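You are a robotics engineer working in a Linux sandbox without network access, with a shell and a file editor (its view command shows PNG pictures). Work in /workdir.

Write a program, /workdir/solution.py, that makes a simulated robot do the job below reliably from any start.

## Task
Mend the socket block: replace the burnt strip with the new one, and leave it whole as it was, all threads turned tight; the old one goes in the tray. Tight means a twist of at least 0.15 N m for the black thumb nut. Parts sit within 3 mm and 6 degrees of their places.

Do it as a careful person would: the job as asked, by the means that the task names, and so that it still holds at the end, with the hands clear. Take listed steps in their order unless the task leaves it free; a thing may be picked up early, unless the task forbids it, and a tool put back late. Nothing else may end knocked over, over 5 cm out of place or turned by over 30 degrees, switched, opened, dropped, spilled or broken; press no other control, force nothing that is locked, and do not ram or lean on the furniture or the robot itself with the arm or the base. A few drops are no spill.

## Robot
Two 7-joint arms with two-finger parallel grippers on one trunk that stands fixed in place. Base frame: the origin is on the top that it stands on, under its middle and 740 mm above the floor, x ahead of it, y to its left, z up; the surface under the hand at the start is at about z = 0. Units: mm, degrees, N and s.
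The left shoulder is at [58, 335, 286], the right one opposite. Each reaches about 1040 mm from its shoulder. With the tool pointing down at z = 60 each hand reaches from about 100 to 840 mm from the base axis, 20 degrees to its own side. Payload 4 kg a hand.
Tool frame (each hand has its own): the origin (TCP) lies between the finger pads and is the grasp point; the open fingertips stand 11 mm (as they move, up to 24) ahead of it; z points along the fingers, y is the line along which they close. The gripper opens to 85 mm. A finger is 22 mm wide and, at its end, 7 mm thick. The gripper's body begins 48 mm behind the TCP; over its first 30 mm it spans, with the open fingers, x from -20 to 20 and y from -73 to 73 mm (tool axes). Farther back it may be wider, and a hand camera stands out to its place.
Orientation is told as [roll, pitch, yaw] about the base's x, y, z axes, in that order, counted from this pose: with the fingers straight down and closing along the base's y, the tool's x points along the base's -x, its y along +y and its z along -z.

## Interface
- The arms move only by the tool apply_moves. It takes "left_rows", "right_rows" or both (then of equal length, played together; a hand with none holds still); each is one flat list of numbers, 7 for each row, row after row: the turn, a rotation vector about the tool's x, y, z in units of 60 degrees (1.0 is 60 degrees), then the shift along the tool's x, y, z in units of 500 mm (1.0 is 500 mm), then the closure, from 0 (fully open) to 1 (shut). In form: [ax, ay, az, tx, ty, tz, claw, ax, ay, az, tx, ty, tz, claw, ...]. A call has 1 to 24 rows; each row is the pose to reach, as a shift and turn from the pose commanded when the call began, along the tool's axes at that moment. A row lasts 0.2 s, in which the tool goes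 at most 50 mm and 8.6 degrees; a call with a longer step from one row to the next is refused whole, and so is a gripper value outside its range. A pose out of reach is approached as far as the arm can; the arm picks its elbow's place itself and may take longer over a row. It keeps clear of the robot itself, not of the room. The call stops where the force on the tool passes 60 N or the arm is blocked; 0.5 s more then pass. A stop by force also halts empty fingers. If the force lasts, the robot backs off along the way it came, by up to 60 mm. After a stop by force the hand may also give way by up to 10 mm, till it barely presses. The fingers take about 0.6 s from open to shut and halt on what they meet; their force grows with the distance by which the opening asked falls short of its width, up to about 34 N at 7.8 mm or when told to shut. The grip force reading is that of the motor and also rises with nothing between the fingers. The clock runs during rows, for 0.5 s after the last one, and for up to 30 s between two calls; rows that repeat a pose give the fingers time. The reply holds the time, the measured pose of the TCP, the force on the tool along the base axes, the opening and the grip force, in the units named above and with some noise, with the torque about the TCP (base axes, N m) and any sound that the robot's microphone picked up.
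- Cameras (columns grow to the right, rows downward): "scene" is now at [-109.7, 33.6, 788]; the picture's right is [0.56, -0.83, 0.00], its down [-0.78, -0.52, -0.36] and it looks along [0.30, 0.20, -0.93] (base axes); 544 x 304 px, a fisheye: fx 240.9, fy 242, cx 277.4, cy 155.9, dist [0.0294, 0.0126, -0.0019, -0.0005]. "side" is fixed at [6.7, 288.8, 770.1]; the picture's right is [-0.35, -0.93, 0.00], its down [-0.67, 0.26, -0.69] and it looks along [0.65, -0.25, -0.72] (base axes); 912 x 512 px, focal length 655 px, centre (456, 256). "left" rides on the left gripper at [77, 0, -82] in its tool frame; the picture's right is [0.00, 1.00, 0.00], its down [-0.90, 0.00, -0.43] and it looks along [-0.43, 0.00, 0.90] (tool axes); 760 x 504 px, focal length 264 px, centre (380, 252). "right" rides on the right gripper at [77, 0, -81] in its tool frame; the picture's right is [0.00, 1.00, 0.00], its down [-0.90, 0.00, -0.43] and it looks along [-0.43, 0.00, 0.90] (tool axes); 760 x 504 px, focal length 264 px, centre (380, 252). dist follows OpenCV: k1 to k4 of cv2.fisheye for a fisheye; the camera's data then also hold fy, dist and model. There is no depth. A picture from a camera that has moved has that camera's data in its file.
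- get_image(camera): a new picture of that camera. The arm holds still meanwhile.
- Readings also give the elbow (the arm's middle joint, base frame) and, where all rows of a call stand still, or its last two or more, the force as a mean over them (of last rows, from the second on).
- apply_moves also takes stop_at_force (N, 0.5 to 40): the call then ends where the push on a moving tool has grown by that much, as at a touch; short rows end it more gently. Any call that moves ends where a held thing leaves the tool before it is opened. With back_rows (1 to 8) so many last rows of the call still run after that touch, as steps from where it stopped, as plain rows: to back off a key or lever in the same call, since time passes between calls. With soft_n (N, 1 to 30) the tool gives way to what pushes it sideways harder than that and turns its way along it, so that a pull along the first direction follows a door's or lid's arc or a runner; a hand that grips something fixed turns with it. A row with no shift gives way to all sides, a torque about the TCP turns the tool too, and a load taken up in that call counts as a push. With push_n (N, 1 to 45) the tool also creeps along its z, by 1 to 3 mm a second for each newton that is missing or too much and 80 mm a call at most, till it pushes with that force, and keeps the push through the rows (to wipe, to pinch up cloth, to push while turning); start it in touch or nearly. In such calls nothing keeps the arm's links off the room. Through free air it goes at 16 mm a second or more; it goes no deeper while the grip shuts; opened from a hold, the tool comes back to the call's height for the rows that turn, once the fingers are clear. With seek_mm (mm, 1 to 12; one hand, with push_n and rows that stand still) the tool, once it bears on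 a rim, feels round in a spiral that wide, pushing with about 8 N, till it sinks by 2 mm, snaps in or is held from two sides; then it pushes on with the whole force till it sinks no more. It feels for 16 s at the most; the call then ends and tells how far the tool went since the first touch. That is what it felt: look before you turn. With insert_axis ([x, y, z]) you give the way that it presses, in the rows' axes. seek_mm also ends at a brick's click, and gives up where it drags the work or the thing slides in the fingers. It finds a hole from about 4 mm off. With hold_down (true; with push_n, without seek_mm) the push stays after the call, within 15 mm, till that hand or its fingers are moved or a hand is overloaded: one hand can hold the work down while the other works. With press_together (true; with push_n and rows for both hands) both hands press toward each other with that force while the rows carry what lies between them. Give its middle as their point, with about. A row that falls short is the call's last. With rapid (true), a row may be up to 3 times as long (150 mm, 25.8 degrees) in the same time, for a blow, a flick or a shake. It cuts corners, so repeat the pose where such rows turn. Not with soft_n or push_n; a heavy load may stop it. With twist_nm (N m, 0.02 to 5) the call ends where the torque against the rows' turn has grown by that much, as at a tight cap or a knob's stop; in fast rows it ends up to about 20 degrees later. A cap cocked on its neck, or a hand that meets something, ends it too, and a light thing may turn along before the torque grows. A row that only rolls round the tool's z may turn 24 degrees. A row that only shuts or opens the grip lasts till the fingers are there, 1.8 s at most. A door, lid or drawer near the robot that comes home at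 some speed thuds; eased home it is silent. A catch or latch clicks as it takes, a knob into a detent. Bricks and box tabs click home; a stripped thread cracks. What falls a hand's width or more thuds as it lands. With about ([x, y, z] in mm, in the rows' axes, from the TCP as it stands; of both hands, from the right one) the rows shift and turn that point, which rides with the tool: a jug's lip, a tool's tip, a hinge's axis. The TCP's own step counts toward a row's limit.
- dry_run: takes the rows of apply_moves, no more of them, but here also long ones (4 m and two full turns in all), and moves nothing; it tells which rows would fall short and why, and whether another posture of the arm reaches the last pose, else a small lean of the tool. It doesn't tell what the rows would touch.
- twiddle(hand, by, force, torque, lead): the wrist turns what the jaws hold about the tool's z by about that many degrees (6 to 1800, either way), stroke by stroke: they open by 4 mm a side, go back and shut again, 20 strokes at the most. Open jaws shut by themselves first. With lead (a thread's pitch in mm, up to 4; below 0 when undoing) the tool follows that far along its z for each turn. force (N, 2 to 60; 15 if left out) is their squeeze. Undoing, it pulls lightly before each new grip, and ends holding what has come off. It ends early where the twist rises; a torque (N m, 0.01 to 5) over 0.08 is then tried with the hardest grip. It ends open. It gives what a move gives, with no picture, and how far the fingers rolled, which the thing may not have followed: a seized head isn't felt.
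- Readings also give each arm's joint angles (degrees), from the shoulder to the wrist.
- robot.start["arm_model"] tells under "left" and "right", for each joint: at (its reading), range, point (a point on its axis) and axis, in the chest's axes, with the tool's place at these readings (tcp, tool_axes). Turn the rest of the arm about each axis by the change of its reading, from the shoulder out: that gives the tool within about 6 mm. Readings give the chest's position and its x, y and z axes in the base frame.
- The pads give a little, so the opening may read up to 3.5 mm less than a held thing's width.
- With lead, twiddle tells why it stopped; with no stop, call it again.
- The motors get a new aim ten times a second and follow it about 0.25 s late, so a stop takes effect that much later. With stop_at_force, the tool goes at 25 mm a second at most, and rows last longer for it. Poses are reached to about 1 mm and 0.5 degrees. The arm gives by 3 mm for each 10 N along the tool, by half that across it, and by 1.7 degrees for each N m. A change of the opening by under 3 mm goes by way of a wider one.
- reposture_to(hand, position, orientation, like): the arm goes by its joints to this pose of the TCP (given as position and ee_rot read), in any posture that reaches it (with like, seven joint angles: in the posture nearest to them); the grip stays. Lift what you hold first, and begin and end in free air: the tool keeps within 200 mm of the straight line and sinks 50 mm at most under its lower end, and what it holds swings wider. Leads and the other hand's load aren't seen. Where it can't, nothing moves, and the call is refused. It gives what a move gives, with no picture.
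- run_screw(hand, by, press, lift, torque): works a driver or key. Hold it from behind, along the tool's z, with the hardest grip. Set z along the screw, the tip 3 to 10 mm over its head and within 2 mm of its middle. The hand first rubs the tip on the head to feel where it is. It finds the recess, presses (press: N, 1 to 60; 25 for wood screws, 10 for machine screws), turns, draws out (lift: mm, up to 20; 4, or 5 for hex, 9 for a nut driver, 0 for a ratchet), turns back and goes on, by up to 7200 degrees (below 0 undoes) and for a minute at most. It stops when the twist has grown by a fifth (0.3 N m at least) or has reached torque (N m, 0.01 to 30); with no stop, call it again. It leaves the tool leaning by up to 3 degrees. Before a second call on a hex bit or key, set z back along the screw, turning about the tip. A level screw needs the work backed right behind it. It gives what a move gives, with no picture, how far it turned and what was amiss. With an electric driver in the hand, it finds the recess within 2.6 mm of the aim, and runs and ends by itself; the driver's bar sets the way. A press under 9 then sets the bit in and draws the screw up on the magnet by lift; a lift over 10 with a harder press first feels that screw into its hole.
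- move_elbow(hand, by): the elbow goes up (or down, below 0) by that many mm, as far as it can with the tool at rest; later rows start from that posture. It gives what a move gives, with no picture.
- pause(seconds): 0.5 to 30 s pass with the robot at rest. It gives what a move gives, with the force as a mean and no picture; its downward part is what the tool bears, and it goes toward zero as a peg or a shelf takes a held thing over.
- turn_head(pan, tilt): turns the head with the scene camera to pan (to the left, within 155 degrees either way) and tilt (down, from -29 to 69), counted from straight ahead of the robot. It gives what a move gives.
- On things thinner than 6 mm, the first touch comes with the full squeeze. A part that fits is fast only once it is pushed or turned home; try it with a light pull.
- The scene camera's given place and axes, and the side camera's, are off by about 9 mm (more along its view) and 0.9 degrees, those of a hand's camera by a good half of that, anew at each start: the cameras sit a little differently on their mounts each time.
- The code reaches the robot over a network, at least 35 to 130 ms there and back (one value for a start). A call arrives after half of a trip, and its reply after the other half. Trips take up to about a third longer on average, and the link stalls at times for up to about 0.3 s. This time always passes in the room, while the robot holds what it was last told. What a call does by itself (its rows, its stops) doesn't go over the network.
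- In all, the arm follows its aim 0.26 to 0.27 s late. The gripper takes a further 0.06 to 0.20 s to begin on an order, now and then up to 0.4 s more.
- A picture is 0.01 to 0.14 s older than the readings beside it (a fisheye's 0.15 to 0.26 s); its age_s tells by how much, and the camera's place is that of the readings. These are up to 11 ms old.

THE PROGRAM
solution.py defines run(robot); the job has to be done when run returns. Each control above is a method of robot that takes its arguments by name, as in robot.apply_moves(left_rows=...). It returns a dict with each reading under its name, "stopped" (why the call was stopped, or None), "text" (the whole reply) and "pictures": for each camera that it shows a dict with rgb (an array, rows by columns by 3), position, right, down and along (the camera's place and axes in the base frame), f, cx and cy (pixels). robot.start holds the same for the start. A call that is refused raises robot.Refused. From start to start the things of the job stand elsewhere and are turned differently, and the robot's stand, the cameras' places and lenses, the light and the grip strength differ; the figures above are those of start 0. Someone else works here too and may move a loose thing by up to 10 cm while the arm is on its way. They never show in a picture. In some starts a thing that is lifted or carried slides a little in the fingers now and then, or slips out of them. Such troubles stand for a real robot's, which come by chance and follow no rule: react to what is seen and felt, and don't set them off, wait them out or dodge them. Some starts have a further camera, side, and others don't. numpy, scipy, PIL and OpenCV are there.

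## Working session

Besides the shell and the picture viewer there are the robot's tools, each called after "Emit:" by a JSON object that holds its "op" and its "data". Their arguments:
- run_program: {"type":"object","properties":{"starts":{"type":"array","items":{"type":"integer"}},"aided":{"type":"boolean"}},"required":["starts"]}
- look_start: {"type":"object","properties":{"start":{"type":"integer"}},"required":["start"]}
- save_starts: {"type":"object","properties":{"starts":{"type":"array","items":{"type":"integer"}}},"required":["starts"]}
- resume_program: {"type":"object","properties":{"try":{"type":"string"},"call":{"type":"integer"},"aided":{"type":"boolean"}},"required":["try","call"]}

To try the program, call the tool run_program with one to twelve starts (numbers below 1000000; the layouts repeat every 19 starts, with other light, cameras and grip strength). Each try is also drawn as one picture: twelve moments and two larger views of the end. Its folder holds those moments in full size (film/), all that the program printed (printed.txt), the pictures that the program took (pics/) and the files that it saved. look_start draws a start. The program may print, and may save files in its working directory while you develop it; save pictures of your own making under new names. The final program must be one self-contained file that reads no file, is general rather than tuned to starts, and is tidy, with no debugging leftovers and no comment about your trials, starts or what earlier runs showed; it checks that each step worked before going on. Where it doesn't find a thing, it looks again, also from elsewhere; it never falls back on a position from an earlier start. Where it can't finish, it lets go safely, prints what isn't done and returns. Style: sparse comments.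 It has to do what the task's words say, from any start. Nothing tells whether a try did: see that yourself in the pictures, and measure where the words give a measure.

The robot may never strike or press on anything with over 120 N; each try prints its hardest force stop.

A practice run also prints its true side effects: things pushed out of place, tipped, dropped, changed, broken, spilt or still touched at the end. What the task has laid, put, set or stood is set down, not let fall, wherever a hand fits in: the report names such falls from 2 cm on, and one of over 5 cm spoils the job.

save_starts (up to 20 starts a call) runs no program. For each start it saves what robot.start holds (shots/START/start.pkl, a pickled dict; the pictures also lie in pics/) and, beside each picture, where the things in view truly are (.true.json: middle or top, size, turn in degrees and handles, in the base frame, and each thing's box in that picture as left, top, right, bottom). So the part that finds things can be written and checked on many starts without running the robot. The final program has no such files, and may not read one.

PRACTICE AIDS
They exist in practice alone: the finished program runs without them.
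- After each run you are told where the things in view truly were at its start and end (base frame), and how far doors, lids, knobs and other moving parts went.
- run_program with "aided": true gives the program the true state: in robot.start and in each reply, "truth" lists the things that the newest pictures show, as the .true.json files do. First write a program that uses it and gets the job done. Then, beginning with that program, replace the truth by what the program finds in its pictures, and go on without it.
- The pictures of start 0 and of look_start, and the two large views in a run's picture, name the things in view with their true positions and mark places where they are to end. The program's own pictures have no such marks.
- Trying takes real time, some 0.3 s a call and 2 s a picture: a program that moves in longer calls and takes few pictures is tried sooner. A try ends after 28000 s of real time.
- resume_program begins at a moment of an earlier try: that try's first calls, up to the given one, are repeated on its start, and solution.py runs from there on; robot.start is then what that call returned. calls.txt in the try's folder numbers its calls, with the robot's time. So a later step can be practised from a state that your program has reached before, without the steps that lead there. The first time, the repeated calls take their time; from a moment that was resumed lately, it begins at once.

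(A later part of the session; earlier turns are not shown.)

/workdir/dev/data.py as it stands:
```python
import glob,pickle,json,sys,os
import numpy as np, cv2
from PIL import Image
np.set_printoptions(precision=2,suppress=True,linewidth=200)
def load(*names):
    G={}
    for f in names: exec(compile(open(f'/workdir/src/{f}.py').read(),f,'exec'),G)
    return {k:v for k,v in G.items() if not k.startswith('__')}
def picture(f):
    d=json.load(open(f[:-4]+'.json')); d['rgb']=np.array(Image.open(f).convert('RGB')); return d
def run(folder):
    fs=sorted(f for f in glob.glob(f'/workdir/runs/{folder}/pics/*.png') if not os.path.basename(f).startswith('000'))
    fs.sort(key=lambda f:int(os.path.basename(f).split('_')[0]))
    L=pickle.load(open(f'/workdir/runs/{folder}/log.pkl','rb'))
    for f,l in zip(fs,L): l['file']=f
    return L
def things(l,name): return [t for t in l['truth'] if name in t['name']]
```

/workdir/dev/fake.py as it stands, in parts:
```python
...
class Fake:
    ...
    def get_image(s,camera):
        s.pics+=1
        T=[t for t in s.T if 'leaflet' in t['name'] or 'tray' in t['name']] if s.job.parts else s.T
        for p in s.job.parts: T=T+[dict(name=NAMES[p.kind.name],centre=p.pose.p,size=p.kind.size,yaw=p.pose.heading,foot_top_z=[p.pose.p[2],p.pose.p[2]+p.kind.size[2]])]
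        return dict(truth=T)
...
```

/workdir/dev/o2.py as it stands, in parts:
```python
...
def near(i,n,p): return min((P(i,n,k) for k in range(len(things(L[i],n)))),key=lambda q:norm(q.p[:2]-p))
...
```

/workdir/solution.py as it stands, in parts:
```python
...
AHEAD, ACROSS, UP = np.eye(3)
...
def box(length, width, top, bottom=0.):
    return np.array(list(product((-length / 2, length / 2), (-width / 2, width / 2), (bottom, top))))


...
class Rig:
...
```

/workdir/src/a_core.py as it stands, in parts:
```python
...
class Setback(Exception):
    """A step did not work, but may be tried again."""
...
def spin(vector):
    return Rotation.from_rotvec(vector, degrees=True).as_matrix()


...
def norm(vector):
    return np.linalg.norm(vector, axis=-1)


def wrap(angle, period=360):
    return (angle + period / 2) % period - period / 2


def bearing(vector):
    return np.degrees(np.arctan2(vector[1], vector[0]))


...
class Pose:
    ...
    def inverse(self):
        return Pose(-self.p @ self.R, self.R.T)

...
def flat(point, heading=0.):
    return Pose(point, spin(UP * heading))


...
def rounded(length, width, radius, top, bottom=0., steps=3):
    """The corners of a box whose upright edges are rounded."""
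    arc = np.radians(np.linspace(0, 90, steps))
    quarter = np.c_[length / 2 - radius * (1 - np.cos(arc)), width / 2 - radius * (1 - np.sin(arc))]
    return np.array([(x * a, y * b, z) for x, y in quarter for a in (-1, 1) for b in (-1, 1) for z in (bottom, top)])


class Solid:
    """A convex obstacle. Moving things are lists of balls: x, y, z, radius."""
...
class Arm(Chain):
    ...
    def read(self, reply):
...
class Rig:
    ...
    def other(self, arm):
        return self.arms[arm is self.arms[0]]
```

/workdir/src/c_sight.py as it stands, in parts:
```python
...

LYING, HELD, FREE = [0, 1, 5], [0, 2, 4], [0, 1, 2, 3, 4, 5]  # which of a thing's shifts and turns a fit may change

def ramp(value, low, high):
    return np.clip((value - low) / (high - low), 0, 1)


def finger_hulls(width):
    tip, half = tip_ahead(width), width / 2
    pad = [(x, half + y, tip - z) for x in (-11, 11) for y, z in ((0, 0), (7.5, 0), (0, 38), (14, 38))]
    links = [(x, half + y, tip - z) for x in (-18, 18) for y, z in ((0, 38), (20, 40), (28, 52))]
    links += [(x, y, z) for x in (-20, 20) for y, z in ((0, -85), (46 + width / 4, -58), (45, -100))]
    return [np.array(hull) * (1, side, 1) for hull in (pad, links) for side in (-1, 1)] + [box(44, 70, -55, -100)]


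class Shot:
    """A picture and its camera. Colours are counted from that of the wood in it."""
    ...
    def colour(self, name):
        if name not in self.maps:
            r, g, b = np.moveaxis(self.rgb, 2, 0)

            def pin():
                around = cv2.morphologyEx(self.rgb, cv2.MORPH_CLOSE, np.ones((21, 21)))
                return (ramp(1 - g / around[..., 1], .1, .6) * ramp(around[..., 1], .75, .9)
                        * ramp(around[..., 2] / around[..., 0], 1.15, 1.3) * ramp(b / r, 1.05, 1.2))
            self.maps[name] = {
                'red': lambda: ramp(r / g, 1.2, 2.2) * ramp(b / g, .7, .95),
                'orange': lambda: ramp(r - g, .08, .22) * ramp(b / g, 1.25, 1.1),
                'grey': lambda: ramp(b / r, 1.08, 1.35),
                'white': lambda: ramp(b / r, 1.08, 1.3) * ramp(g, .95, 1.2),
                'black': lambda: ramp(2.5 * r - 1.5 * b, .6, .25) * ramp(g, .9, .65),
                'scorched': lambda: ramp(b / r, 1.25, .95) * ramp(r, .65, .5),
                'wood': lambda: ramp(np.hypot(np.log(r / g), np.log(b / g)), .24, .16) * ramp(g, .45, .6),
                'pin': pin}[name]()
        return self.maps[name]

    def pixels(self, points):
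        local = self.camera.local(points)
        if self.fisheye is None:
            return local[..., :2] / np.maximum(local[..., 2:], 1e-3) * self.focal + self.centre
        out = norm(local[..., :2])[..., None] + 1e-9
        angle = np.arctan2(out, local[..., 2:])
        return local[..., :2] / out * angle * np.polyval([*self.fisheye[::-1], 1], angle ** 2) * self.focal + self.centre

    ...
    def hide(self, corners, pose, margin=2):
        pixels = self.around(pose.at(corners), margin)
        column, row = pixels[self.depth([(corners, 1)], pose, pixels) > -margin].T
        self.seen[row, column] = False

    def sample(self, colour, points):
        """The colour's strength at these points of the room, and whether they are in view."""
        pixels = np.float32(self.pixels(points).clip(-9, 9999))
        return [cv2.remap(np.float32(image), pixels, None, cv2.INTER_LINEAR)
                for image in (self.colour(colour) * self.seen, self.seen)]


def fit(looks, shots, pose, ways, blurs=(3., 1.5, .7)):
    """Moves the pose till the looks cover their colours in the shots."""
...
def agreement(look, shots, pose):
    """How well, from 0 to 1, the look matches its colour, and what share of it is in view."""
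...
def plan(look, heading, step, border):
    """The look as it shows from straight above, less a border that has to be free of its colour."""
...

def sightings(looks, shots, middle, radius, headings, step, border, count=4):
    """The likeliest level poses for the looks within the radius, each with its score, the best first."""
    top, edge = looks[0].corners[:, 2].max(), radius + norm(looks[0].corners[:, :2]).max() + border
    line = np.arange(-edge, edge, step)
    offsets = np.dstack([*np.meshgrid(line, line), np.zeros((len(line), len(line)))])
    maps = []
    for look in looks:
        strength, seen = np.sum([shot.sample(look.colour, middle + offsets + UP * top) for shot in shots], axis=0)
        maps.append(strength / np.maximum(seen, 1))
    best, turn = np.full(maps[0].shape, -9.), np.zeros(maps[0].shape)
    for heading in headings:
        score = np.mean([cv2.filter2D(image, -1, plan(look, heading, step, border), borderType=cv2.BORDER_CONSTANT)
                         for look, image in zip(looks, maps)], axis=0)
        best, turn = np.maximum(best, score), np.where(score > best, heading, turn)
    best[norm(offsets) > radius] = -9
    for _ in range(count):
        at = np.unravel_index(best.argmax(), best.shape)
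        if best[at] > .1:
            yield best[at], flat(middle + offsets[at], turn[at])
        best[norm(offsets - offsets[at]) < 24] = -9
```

View /workdir/pics/m.png

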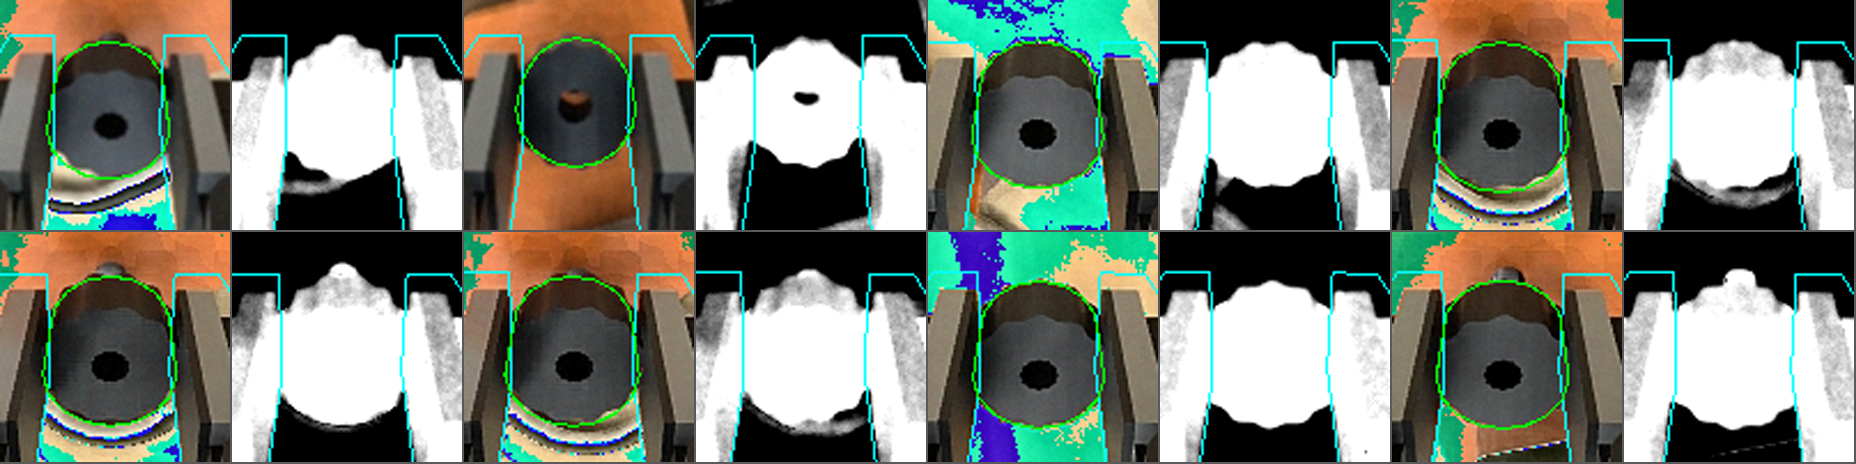

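```bash
cd /workdir && cat > src/b_parts.py <<'E'
# ---------------------------------------------------------------- the things

class Look:
    """What shows of a thing in one colour: convex pieces, each added to (1) or cut from (0) those before."""

    def __init__(self, colour, *pieces):
        self.colour, self.pieces = colour, pieces
        self.corners = np.vstack([corners for corners, _ in pieces])

    def repeated(self, shifts):
        return Look(self.colour, *[(corners + shift, solid) for shift in shifts for corners, solid in self.pieces])


class Kind:
    """A sort of thing: its size, its sharp marks, its rougher outline, and how the fingers take it."""

    def __init__(self, name, size, marks, outline=(), held=0, opening=0, clear=0, grips=(0,), period=180):
        self.name, self.size, self.period = name, size, period
        self.marks, self.looks = marks, [*marks, *outline]
        self.held, self.opening, self.clear, self.grips = held, opening, clear, grips
        length, width, height = size
        self.long = length > 100
        along, across = (np.linspace(4 - d / 2, d / 2 - 4, int(d // 14) + 2) for d in (length, width))
        self.balls = np.array([(x, y, z, 4) for x in along for y in across for z in (4, height - 4)])


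# Places in the block's frame, whose origin is on the table.
OUTLETS, STUDS, CHANNEL = (70, 0, -70), (131, -131), 14
BOARD_TOP, BASE_TOP, OUTLET_FOOT, COVER_TOP, OUTLET_TOP, STUD_TOP = 10, 18, 34, 42, 52, 54
BOARD = np.array([(-410, -200), (410, 80)])
TRAY_FLOOR = 4
PITCH, THREAD = 1., 6.
TIGHT = .25

PINS = Look('pin', *[(piece + ACROSS * side * v, 1) for side in (-1, 1)
                     for piece, v in ((rounded(4.4, 4.4, 2.2, 18, 18), 9.4), (box(7.8, 1.8, 18, 18), 6.2))])
FACE = Look('white', (rounded(42, 38, 4, 18, 18), 1))
SHELL = Look('orange', (rounded(300, 58, 3, 24), 1), *[(box(42.5, 38.5, 24, 24) + AHEAD * u, 0) for u in OUTLETS])
INSERTS = [box(39, 8, 10.5, 10.5) + AHEAD * u for u in OUTLETS]
RIBS = [box(length, 12, 15, 10) + AHEAD * u for u, length in ((-95, 10), (-35, 30), (35, 30), (95, 10))]
SEATS = [(u, 0, OUTLET_FOOT) for u in OUTLETS]

NUT = Kind('thumb nut', (26, 26, 15),
           [Look('slate', (rounded(24.6, 24.6, 12.3, 15, 15, 5), 1), (rounded(6.4, 6.4, 3.2, 15, 15, 4), 0))],
           [Look('black', (rounded(24.6, 24.6, 12.3, 15, 0, 5), 1))], held=25, opening=40, clear=2, period=15)
COVER = Kind('cover', (300, 58, 24), [SHELL], held=58, opening=78, clear=9)
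OUTLET = Kind('outlet', (50, 46, 18), [PINS], [FACE], held=38, opening=56, clear=8.5)
NEW = Kind('new strip', (200, 12, 15), [Look('red', (box(200, 12, 10), 1), *product(INSERTS, [0]), *product(RIBS, [1])),
                                        Look('brass', *product(INSERTS, [1]), *product(RIBS, [0]))],
           held=12, opening=30, clear=7.5, grips=(-35, 35))
BURNT = Kind('burnt strip', (200, 12, 15), [Look('scorched', *product(INSERTS, [1]), *product(RIBS, [0]))],
             held=12, opening=22, clear=7.5, grips=(-35, 35))
TRAY = Kind('tray', (240, 85, 22), [Look('grey', (np.vstack([rounded(240, 85, 9, 22, 22), box(228, 74, 0)]), 1))])
BASE = Kind('base of the block', (300, 58, BASE_TOP), [Look('grey', (box(300, 58, BASE_TOP, BOARD_TOP), 1))])
BLOCK = Kind('socket block', (300, 58, OUTLET_TOP), [PINS.repeated(SEATS)], [FACE.repeated(SEATS)])
LEAFLET = Look('paper', (np.array([(x, y, z) for x in (-210., 210.) for y, z in ((96, 0), (-96, 0), (-39, 265))]), 1))


class Part:
    def __init__(self, kind, home, pose):
        self.kind, self.home, self.pose, self.spot = kind, flat(home), pose, None

    def solid(self, pose=None):
        return Solid((pose or self.pose).at(box(*self.kind.size)))


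def board_inset(block, points):
    """How far inside the repair board's edge the points lie."""
    local = block.local(points)[..., :2]
    return np.minimum(local - BOARD[0], BOARD[1] - local).min(-1)

E
python3 - <<'E'
s=open('/workdir/src/c_sight.py').read()
a=s.index("                'red': lambda"); b=s.index("                'pin': pin}")
s=s[:a]+'''                'red': lambda: ramp(r / g, 1.2, 2.2) * ramp(b / g, .7, .95),
                'brass': lambda: ramp(b / g, .85, .55) * ramp(r / g, 1.8, 1.3),
                'orange': lambda: ramp(r - g, .08, .22) * ramp(b / g, 1.25, 1.1),
                'grey': lambda: ramp(b / r, 1.08, 1.35),
                'paper': lambda: ramp(b / r, 1.08, 1.3) * ramp(g, .9, 1.15),
                'white': lambda: ramp(b / r, 1.08, 1.3) * ramp(g, 1.1, 1.4),
                'slate': lambda: ramp(b / r, 1.1, 1.45) * ramp(g, .12, .26) * ramp(g, .9, .7),
                'black': lambda: ramp(2.5 * r - 1.5 * b, .6, .25) * ramp(g, .9, .65),
                'scorched': lambda: ramp(b / r, 1.25, .95) * ramp(r, .65, .5),
                'wood': lambda: ramp(np.hypot(np.log(r / g), np.log(b / g)), .24, .16) * ramp(g, .45, .6),
'''+s[b:]
a=s.index("def sightings")
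s=s[:a]+'''def overhead(colour, shots, points):
    """The colour's strength at a grid of points, as a mean over the shots that show them."""
    strength, seen = np.sum([shot.sample(colour, points) for shot in shots], axis=0)
    return strength / np.maximum(seen, 1)


def square(radius, step):
    line = np.arange(-radius, radius + step, step)
    return np.dstack([*np.meshgrid(line, line), np.zeros((len(line), len(line)))])


def sightings(looks, shots, middle, radius, step, count=4):
    """The likeliest level poses for the looks within the radius, the best first."""
    reach, border = max(norm(look.corners[:, :2]).max() for look in looks), 3 * step
    offsets = square(radius + reach + border, step)
    maps = [overhead(look.colour, shots, middle + offsets + UP * look.corners[:, 2].max()) for look in looks]
    best, turn = np.full(maps[0].shape, -9.), np.zeros(maps[0].shape)
    for heading in np.arange(0, 180, np.degrees(2.5 * step / reach)):
        score = np.mean([cv2.filter2D(image, -1, plan(look, heading, step, border), borderType=cv2.BORDER_CONSTANT)
                         for look, image in zip(looks, maps)], axis=0)
        best, turn = np.maximum(best, score), np.where(score > best, heading, turn)
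    best[norm(offsets) > radius] = -9
    for _ in range(count):
        at = np.unravel_index(best.argmax(), best.shape)
        if best[at] > .1:
            yield flat(middle + offsets[at], turn[at])
        best[norm(offsets - offsets[at]) < 12 * step] = -9


def confirm(kind, shots, guess, ways=LYING):
    """The thing's pose next to the guess, and how surely it is there."""
    pose = fit(kind.marks, shots, guess, ways)
    match, shown = agreement(kind.marks[0], shots, pose)
    return pose, match * ramp(shown, .3, .6)


def find(kind, shots, near, radius, others=(), ways=LYING):
    """The pose of such a thing within the radius, on the same level and none of the others; or None."""
    pose, sure = confirm(kind, shots, near, ways)
    if sure > .78 and norm((pose.p - near.p)[:2]) < 6:
        return pose
    found = []
    for guess in sightings(kind.looks, shots, near.p, radius, 2. if kind.long else 1.5):
        if all(norm((guess.p - other.p)[:2]) > 15 for other in others):
            guess = flat(guess.p, near.heading + wrap(guess.heading - near.heading, kind.period))
            pose, sure = confirm(kind, shots, guess, ways)
            if sure > .7:
                found.append((sure - norm(pose.p - near.p) / 3000, pose))
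    return max(found, key=lambda entry: entry[0])[1] if found else None


def rough_blocks(shots):
    """Where the block may be, going by its orange cover and white outlets; each points away from the robot."""
    looks = [SHELL.repeated([UP * BASE_TOP]), Look('paper', *FACE.repeated(SEATS).pieces)]
    for pose in sightings(looks, shots, AHEAD * 300, 900, 4., 2):
        yield flat(pose.p, bearing(pose.p) + wrap(pose.heading - bearing(pose.p), 180))


def find_leaflet(shots, block):
    """The standing leaflet's pose, going by the edge of its front on the table; or None."""
    found = []
    for foot in sightings([Look('paper', (box(420, 120, 0), 1))], shots, block.p, 600, 6., 6):
        facing = foot.heading + 180 * (foot.local(block.p)[1] < 0)
        pose = fit([LEAFLET], shots, flat(foot.p, facing) @ Pose(-ACROSS * 36), LYING, (8., 4., 2.))
        found.append((agreement(LEAFLET, shots, pose)[0], pose))
    sure, pose = max(found, key=lambda entry: entry[0], default=(0, None))
    return pose if sure > .7 else None


def bare_wood(shots, block):
    """A test of whether the shots show nothing but wood at given points."""
    radius, step = 500, 2.
    points = block.at(square(radius, step) + UP * BOARD_TOP / 2)
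    wood = np.max([shot.sample('wood', points)[0] for shot in shots], axis=0)
    wood = cv2.medianBlur(np.uint8(wood > .5), 5)

    def bare(points):
        column, row = ((block.local(points)[:, :2] + radius) / step).astype(int).clip(0, len(wood) - 1).T
        return wood[row, column] > 0
    return bare


class Eyes:
    def __init__(self, rig):
        self.rig, self.mount, self.leaflet = rig, Pose(np.zeros(3)), None
        self.first = {name: Shot(picture) for name, picture in rig.robot.start['pictures'].items()}
        self.hands = {arm: self.first[arm.side].given.inverse() @ arm.pose for arm in rig.arms}
        for arm in rig.arms:
            self.prepare(self.first[arm.side], arm, arm.width)

    def picture(self, camera):
        return Shot(self.rig.robot.get_image(camera=camera)['pictures'][camera])

    def shoot(self, arm):
        shot = self.picture(arm.side)
        arm.pose = shot.given @ self.hands[arm]
        return self.prepare(shot, arm, arm.width)

    def prepare(self, shot, arm, width):
        shot.camera = shot.given @ self.mount
        shot.seen[:] = True
        for corners in finger_hulls(width):
            shot.hide(corners, shot.given @ self.hands[arm])
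        if self.leaflet is not None:
            shot.hide(LEAFLET.corners, self.leaflet, 6)
        return shot

    def calibrate(self, shots, block):
        """Works out how the camera sits on its hand, and where the block is, from the outlets' pin holes."""
        pins, marks = np.array([(0, -8, 18), (0, 8, 18)]), []
        for shot, seat in product(shots, SEATS):
            outlet = find(OUTLET, [shot], block @ flat(seat), 25, ways=[2, *LYING])
            if outlet is not None:
                marks.append((shot, pins + seat, shot.pixels(outlet.at(pins))))
        if len(marks) < 12:
            raise Setback('the outlets do not show well enough')

        def poses(x):
            return Pose(x[:3], spin(x[3:6])), block @ flat(x[6:9], x[9])

        def misfit(x):
            mount, block = poses(x)
            for shot in shots:
                shot.camera = shot.given @ mount
            return np.concatenate([(shot.pixels(block.at(points)) - pixels).ravel() for shot, points, pixels in marks])
        result = least_squares(misfit, np.zeros(10), loss='soft_l1', f_scale=.3)
        if np.median(np.abs(result.fun)) > .5:
            raise Setback('the views of the block do not agree')
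        self.mount, block = poses(result.x)
        self.residual = (len(marks), np.sqrt((result.fun ** 2).mean()))  # DEV
        return block

'''
s=s.replace("LYING, HELD, FREE = [0, 1, 5], [0, 2, 4], [0, 1, 2, 3, 4, 5]  # which of a thing's shifts and turns a fit may change","# Which of a thing's own three shifts and three turns a fit may change.\nLYING, HELD, FREE = [0, 1, 5], [0, 2, 4], [0, 1, 2, 3, 4, 5]")
open('/workdir/src/c_sight.py','w').write(s)
E
cat > dev/t4.py <<'E'
from ov import *
import time,types
def truth(n,name):
    for f in glob.glob(f'/workdir/shots/{n}/pics/*.true.json'):
        for t in json.load(open(f))['things']:
            if name in t['name'] and 'centre' in t: return t
class R:
    Refused=Exception
for n in range(19):
    r=R(); r.start=pickle.load(open(f'/workdir/shots/{n}/start.pkl','rb')); t0=time.time()
    e=Eyes(Rig(r)); t=truth(n,'block cover'); out=[]
    for names in (('left','right','scene','side'),('left','right','scene'),('scene',)):
        c=list(rough_blocks([e.first[k] for k in names]))
        out.append(' '.join('(%.0f %.0f %.0f)'%(*(p.p[:2]-t['centre'][:2]),wrap(p.heading-t['yaw'],180)) for p in c))
    print(n,' | '.join(out),'%.1f s'%(time.time()-t0))
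E
cd dev && python3 t4.py
```

```text
0 (13 -2 -3) (89 -6 -3) | (25 -14 0) (93 -14 0) | (25 -14 0) (-47 -14 0) 15.7 s
1 (-3 6 4) (-1055 -170 34) | (1 6 4) (-67 -2 8) | (1 6 0) (-71 6 0) 15.3 s
2 (7 -9 0) (-41 -57 0) | (11 -9 0) (-37 -57 0) | (15 -9 0) (-37 -57 -4) 14.0 s
3 (1 6 0) (73 6 -3) | (1 -2 4) (73 2 8) | (9 -2 0) (-63 -2 0) 13.2 s
4 (-7 2 0) (-75 2 4) | (13 -18 0) (-59 -18 0) | (13 -18 0) (-55 -18 0) 10.7 s
5 (9 2 0) (-59 2 4) | (5 -2 0) (-63 -2 4) | (13 2 0) (-55 2 0) 14.0 s
6 (-7 6 0) (65 6 -3) | (-15 -2 0) (53 2 4) | (-19 -2 0) (-87 -2 0) 12.1 s
7 (5 6 0) (-63 2 4) | (9 2 0) (-63 2 0) | (13 6 0) (-55 6 0) 8.7 s
8 (-3 10 0) (-75 10 4) | (-7 10 0) (-75 10 4) | (-7 14 0) (-75 14 0) 11.2 s
9 (-7 2 0) (-75 2 4) | (-3 2 4) (-75 2 4) | (-15 -2 0) (-83 -2 0) 10.4 s
10 (1 6 0) (-67 6 4) | (5 10 0) (-63 6 4) | (5 10 0) (-63 10 0) 9.1 s
11 (2 6 0) (50 54 0) | (-2 6 4) (-54 -42 0) | (-10 6 0) (-58 -42 0) 13.2 s
12 (-3 -2 0) (-75 -2 4) | (1 -6 0) (73 -6 -3) | (5 -6 0) (77 -6 0) 11.5 s
13 (5 6 4) (-63 2 4) | (-27 2 0) (37 2 0) | (-31 2 0) (-99 2 0) 12.0 s
14 (5 2 4) (77 2 4) | (9 -2 4) (81 2 4) | (9 2 0) (-63 2 0) 9.3 s
15 (-7 10 0) (65 10 0) | (-3 10 0) (69 10 0) | (-7 14 0) (-79 14 0) 10.0 s
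16 (1 -10 0) (-71 -10 0) | (-3 -10 0) (-71 -10 0) | (-11 -14 0) (-79 -14 0) 11.6 s
17 (-1 3 0) (-49 -45 0) | (3 3 0) (-49 -45 0) | (23 11 0) (-29 -41 0) 13.9 s
18 (-6 10 0) (-642 -770 4) | (6 -2 0) (-42 -54 0) | (14 2 0) (-38 -46 0) 11.5 s
```

```bash
cd /workdir && ls -la . src dev && wc -l src/*.py && cat src/a_core.py
```

```text
.:
total 88
drwxr-xr-x  8 agent agent  4096 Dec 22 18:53 .
drwxr-xr-x 22 root  root   4096 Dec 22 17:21 ..
drwxr-xr-x  2 agent agent  4096 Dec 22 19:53 dev
drwxr-xr-x  2 agent agent  4096 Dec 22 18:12 pics
drwxr-xr-x 15 agent agent  4096 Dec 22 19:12 runs
drwxr-xr-x 21 agent agent  4096 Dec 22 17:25 shots
-rw-r--r--  1 agent agent 52372 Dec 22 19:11 solution.py
drwxr-xr-x  2 agent agent  4096 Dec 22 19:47 src
drwxr-xr-x  3 agent agent  4096 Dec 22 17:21 start0
-rw-r--r--  1 agent agent   522 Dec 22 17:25 tools_layout.py

dev:
total 140
drwxr-xr-x 2 agent agent 4096 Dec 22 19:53 .
drwxr-xr-x 8 agent agent 4096 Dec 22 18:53 ..
-rw-r--r-- 1 agent agent  293 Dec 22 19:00 allfake.sh
-rw-r--r-- 1 agent agent 2224 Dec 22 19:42 cal0.py
-rw-r--r-- 1 agent agent 1420 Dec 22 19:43 col.py
-rw-r--r-- 1 agent agent  812 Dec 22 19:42 data.py
-rw-r--r-- 1 agent agent  925 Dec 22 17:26 e1.py
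-rw-r--r-- 1 agent agent 2695 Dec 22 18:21 e10.py
-rw-r--r-- 1 agent agent 4074 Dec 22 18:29 e11.py
-rw-r--r-- 1 agent agent  770 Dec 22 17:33 e2.py
-rw-r--r-- 1 agent agent  374 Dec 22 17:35 e3.py
-rw-r--r-- 1 agent agent  968 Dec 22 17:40 e4.py
-rw-r--r-- 1 agent agent  962 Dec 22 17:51 e5.py
-rw-r--r-- 1 agent agent 1589 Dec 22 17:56 e6.py
-rw-r--r-- 1 agent agent  948 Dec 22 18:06 e7.py
-rw-r--r-- 1 agent agent 1633 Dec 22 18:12 e8.py
-rw-r--r-- 1 agent agent 1845 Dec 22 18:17 e9.py
-rw-r--r-- 1 agent agent 4001 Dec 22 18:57 fake.py
-rw-r--r-- 1 agent agent  810 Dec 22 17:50 k1.py
-rw-r--r-- 1 agent agent 1176 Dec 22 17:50 k2.py
-rw-r--r-- 1 agent agent 1909 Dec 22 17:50 kin.py
-rw-r--r-- 1 agent agent 3308 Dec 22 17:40 lib0.py
-rw-r--r-- 1 agent agent 4959 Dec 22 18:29 lib1.py
-rw-r--r-- 1 agent agent 1561 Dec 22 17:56 model.py
-rw-r--r-- 1 agent agent  995 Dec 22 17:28 mont.py
-rw-r--r-- 1 agent agent  776 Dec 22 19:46 o2.py
-rw-r--r-- 1 agent agent 1749 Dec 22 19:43 ortho.py
-rw-r--r-- 1 agent agent 1820 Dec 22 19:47 ov.py
-rw-r--r-- 1 agent agent  198 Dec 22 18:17 pr.sh
-rw-r--r-- 1 agent agent  396 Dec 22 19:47 t1.py
-rw-r--r-- 1 agent agent 1353 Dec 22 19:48 t2.py
-rw-r--r-- 1 agent agent 1201 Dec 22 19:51 t3.py
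-rw-r--r-- 1 agent agent  740 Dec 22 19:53 t4.py
-rw-r--r-- 1 agent agent  775 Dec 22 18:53 t_core.py

src:
total 84
drwxr-xr-x 2 agent agent  4096 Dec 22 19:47 .
drwxr-xr-x 8 agent agent  4096 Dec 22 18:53 ..
-rw-r--r-- 1 agent agent 12911 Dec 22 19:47 a_core.py
-rw-r--r-- 1 agent agent  3855 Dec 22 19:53 b_parts.py
-rw-r--r-- 1 agent agent 14034 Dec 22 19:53 c_sight.py
-rw-r--r-- 1 agent agent  2268 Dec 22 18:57 c_truth.py
-rw-r--r-- 1 agent agent 35846 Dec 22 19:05 d_job.py
  336 src/a_core.py
   71 src/b_parts.py
  277 src/c_sight.py
   40 src/c_truth.py
  711 src/d_job.py
 1435 total
"""Mends the socket block: swaps its burnt strip for the new one and closes it up again.

Lengths are in mm, angles in degrees. A part's frame has its origin under its middle and x along it.
"""
from itertools import product

import cv2
import numpy as np
from scipy.optimize import least_squares
from scipy.spatial import ConvexHull
from scipy.spatial.transform import Rotation
from scipy.special import expit

AHEAD, ACROSS, UP = np.eye(3)
LEVEL = np.diag([-1., 1., -1.])


class Setback(Exception):
    """A step did not work, but may be tried again."""


class Stuck(Exception):
    """The job cannot go on."""


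# ---------------------------------------------------------------- geometry

def spin(vector):
    return Rotation.from_rotvec(vector, degrees=True).as_matrix()


def rotvec(R):
    return Rotation.from_matrix(R).as_rotvec(degrees=True)


def norm(vector):
    return np.linalg.norm(vector, axis=-1)


def wrap(angle, period=360):
    return (angle + period / 2) % period - period / 2


def bearing(vector):
    return np.degrees(np.arctan2(vector[1], vector[0]))


def angle_about(axis, a, b):
    return np.degrees(np.arctan2(np.cross(a, b) @ axis, a @ b - (a @ axis) * (b @ axis)))


class Pose:
    def __init__(self, p, R=np.eye(3)):
        self.p, self.R = np.array(p, float), R

    def __matmul__(self, other):
        return Pose(self.at(other.p), self.R @ other.R)

    def at(self, points):
        return np.asarray(points, float) @ self.R.T + self.p

    def local(self, points):
        return (np.asarray(points, float) - self.p) @ self.R

    def inverse(self):
        return Pose(-self.p @ self.R, self.R.T)

    def moved(self, shift):
        return Pose(self.p + shift, self.R)

    def turned(self, angle, about=None):
        about, R = self.p if about is None else about, spin(UP * angle)
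        return Pose(about + R @ (self.p - about), R @ self.R)

    @property
    def heading(self):
        return bearing(self.R[:, 1]) - 90

    @property
    def tilt(self):
        return np.degrees(np.arccos(np.clip(self.R[2, 2], -1, 1)))


def flat(point, heading=0.):
    return Pose(point, spin(UP * heading))


def tool(heading, lean=0., roll=0.):
    """Fingers down and leaning out toward the heading; without roll the camera is on top."""
    return spin(UP * heading) @ spin(-ACROSS * lean) @ np.diag([1., -1., -1.]) @ spin(UP * roll)


def between(a, b, step=40., angle=8.):
    turn = rotvec(b.R @ a.R.T)
    n = max(1, int(np.ceil(max(norm(b.p - a.p) / step, norm(turn) / angle))))
    return [Pose(a.p + (b.p - a.p) * k / n, spin(turn * k / n) @ a.R) for k in range(1, n + 1)]


def box(length, width, top, bottom=0.):
    return np.array(list(product((-length / 2, length / 2), (-width / 2, width / 2), (bottom, top))))


def rounded(length, width, radius, top, bottom=0., steps=3):
    """The corners of a box whose upright edges are rounded."""
    arc = np.radians(np.linspace(0, 90, steps))
    quarter = np.c_[length / 2 - radius * (1 - np.cos(arc)), width / 2 - radius * (1 - np.sin(arc))]
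    return np.array([(x * a, y * b, z) for x, y in quarter for a in (-1, 1) for b in (-1, 1) for z in (bottom, top)])


class Solid:
    """A convex obstacle. Moving things are lists of balls: x, y, z, radius."""

    def __init__(self, corners, margin=1.5):
        self.planes, self.margin = ConvexHull(corners).equations, margin

    def gap(self, balls):
        outside = (balls[:, :3] @ self.planes[:, :3].T + self.planes[:, 3]).max(1)
        return (outside - balls[:, 3]).min() - self.margin


def placed(pose, balls):
    return np.c_[pose.at(balls[:, :3]), balls[:, 3]]


def apart(a, b):
    return (norm(a[:, None, :3] - b[None, :, :3]) - a[:, None, 3] - b[None, :, 3]).min()


# ---------------------------------------------------------------- the arms

def tip_ahead(width):
    return np.interp(width, (30, 46, 58, 85), (24, 22, 19.6, 11))


def hand_balls(width):
    tip, half = tip_ahead(width), width / 2
    balls = [(0, 0, -100, 40), (0, 0, -140, 46), (77, 0, -95, 28)]
    for side in (-1, 1):
        balls += [(x, side * (half + 3.5), tip - back, 4) for x in (-7, 0, 7) for back in (4, 12, 20, 28, 36)]
        balls += [(x, side * (half + 10), tip - 50, 11) for x in (-5, 5)]
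        balls += [(0, side * (half / 2 + 27), -45, 17), (0, side * (46 + half / 4), -65, 20),
                  (0, side * 35, -90, 26), (55, side * 25, -150, 26)]
    return np.array(balls, float)


def pinch(point, heading, lean, clear, width, roll=0.):
    """The tool pose whose fingertips close over the point and keep that far above it."""
    R = tool(heading, lean, roll)
    rise = clear + 11 * np.sin(np.radians(lean)) + 4 * np.cos(np.radians(lean))
    return Pose(point + UP * rise - R[:, 2] * (tip_ahead(width) - 4), R)


class Chain:
    """The kinematics of one arm."""

    def __init__(self, start, side):
        model = start['arm_model'][side]
        chest = Pose(start['chest position'], np.array(start['chest axes']).T)
        self.at, self.range = np.array(model['at']), np.array(model['range'])
        self.points = chest.at(model['point'])
        self.axes = np.array(model['axis']) @ chest.R.T
        self.axes /= norm(self.axes)[:, None]
        self.tcp = chest @ Pose(model['tcp'], Rotation.from_matrix(np.array(model['tool_axes']).T).as_matrix())
        self.shoulder = self.points[1]
        self.upper, self.fore, self.hand = norm(np.diff([*self.points[[1, 3, 5]], self.tcp.p], axis=0))

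    def forward(self, q):
        turns = spin(self.axes * (q - self.at)[:, None])
        R, shift = np.eye(3), np.zeros(3)
        joints, axes = np.empty((7, 3)), np.empty((7, 3))
        for i in range(7):
            joints[i], axes[i] = R @ self.points[i] + shift, R @ self.axes[i]
            R = R @ turns[i]
            shift = joints[i] - R @ self.points[i]
        return Pose(shift, R) @ self.tcp, joints, axes

    def allowed(self, q):
        return q[3] > 10 and np.all(q > self.range[:, 0] + 4) and np.all(q < self.range[:, 1] - 4)

    def wrist(self, pose):
        return pose.p - pose.R[:, 2] * self.hand - self.shoulder

    def reaches(self, pose):
        return 262 < norm(self.wrist(pose)) < self.upper + self.fore - 4

    def azimuth(self, point):
        return bearing(point - self.shoulder)

    def solve(self, pose, swivel=0.):
        """Joint angles for the pose with the third joint at the swivel, or None."""
        if not self.reaches(pose):
            return None
        wrist, a, b = self.wrist(pose), self.upper, self.fore
        d = norm(wrist)
        q = np.zeros(7)
        q[:4] = (bearing(wrist) * self.axes[0, 2],
                 np.degrees(np.arccos(wrist[2] / d) - np.arccos((a * a + d * d - b * b) / (2 * a * d))),
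                 swivel, np.degrees(np.arccos((d * d - a * a - b * b) / (2 * a * b))))
        for _ in range(12):
            straight, joints, axes = self.forward(q)
            miss = wrist + self.shoulder - joints[5]
            if norm(miss) < .5:
                break
            slope = np.cross(axes[:2], joints[5] - joints[:2]).T
            slope = np.c_[slope, np.cross(axes[3], joints[5] - joints[3])]
            q[[0, 1, 3]] += np.degrees(np.linalg.lstsq(slope, miss, rcond=None)[0]).clip(-20, 20)
        else:
            return None
        found = []
        hinge = np.cross(straight.R[:, 2], pose.R[:, 2]) + 1e-9 * axes[5]
        for sign in (1, -1):
            bent = q.copy()
            bent[4] = angle_about(axes[4], axes[5], sign * hinge)
            bent[5] = sign * angle_about(hinge / norm(hinge), straight.R[:, 2], pose.R[:, 2])
            unrolled, _, last = self.forward(bent)
            bent[6] = angle_about(last[6], unrolled.R[:, 0], pose.R[:, 0])
            if self.allowed(bent):
                found.append(bent)
        return min(found, key=lambda q: abs(q[4]), default=None)

    def trace(self, q, way):
        """The postures that the arm takes along these rows, or None where it can't follow them."""
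        postures = []
        for pose in way:
            before = q
            for _ in range(15):
                now, joints, axes = self.forward(q)
                miss = np.r_[(pose.p - now.p) / 1000, np.radians(rotvec(pose.R @ now.R.T))]
                if np.abs(miss).max() < 2e-4:
                    break
                J = np.vstack([np.cross(axes, now.p - joints).T / 1000, axes.T])
                step = np.degrees(J.T @ np.linalg.solve(J @ J.T + 1e-6 * np.eye(6), miss))
                q = q + step * min(1, 10 / np.abs(step).max())
            else:
                return None
            if not self.allowed(q) or np.abs(q - before).max() > 35:
                return None
            postures.append(q)
        return postures

    def balls(self, q, width):
        pose, joints, _ = self.forward(q)
        links = [np.linspace((*joints[0], 50), (*joints[1], 56), 3),
                 np.linspace((*joints[1], 56), (*joints[3], 60), 10),
                 np.linspace((*joints[3], 60), (*joints[5], 54), 8),
                 np.linspace((*joints[5], 58), (*pose.at([0, 0, -175]), 46), 4)]
        return np.vstack([*links, placed(pose, hand_balls(width))])


class Arm(Chain):
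    def __init__(self, rig, side):
        super().__init__(rig.robot.start, side)
        self.rig, self.side = rig, side
        self.read(rig.robot.start)
        self.aim = self.pose
        self.opening = 0. if self.squeeze > 10 else min(self.width, 85.)

    def read(self, reply):
        def value(name):
            return reply[f'{self.side}_{name}']
        R = Rotation.from_euler('xyz', value('ee_rot'), degrees=True).as_matrix() @ LEVEL
        self.pose, self.q = Pose(value('position'), R), np.array(value('joint angles'))
        self.width, self.squeeze = value('gripper_width'), value('finger_force')
        self.force = np.array(reply.get(f'{self.side}_mean force', value('wrist_force')))
        self.torque = np.array(value('wrist_torque'))

    def play(self, way, **options):
        """Runs the poses as rows. True if the touch or twist that was asked for ended them."""
        for first in range(0, len(way), 24):
            rows = []
            for pose in way[first:first + 24]:
                step = self.aim.inverse() @ pose
                rows += [*rotvec(step.R) / 60, *step.p / 500, 1 - self.opening / 85]
            stopped = self.rig.call('apply_moves', **{f'{self.side}_rows': [float(v) for v in rows]}, **options)
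            self.aim = self.pose if stopped else pose
            if stopped and (not options or any(word in stopped for word in ('limit', 'blocked', 'left the tool'))):
                raise Setback(stopped.split(';')[0])
            if stopped:
                return True
            if norm(self.pose.p - pose.p) > 15 or norm(rotvec(self.pose.R.T @ pose.R)) > 5:
                self.aim = self.pose
                raise Setback(f'the {self.side} arm fell short')
        return False

    def go(self, pose, step=40., rest=0, **options):
        return self.play(between(self.aim, pose, step) + [pose] * rest, **options)

    def shift(self, by, step=40., rest=0, **options):
        return self.go(self.aim.moved(by), step, rest, **options)

    def corrected(self, pose):
        """The aim that brings the tool to this pose if the arm keeps its present offset."""
        return Pose(pose.p + (self.aim.p - self.pose.p).clip(-4, 4), self.aim.R @ self.pose.R.T @ pose.R)

    def settle(self, pose, within=.6, step=20.):
        self.go(pose, step)
        for _ in range(4):
            if norm(self.pose.p - pose.p) < within:
                break
            self.go(self.corrected(pose))

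    def grip(self, opening):
        self.opening = opening
        self.play([self.aim])

    def swing(self, q):
        pose = self.forward(q)[0]
        orientation = Rotation.from_matrix(pose.R @ LEVEL).as_euler('xyz', degrees=True)
        stopped = self.rig.call('reposture_to', hand=self.side, position=pose.p.tolist(),
                                orientation=orientation.tolist(), like=q.tolist())
        self.aim = pose
        if stopped or norm(self.pose.p - pose.p) > 15:
            self.aim = self.pose
            raise Setback(stopped or f'the {self.side} arm fell short')


class Rig:
    def __init__(self, robot):
        self.robot, self.heard = robot, ''
        self.last = robot.start  # DEV
        self.arms = [Arm(self, side) for side in ('left', 'right')]

    def call(self, name, **arguments):
        try:
            reply = getattr(self.robot, name)(**arguments)
        except self.robot.Refused as refusal:
            raise Setback(f'{name} was refused: {refusal}')
        for arm in self.arms:
            arm.read(reply)
        self.heard += str(reply.get('heard', ''))
        self.last = reply  # DEV
        return reply['stopped']

    def other(self, arm):
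        return self.arms[arm is self.arms[0]]
```

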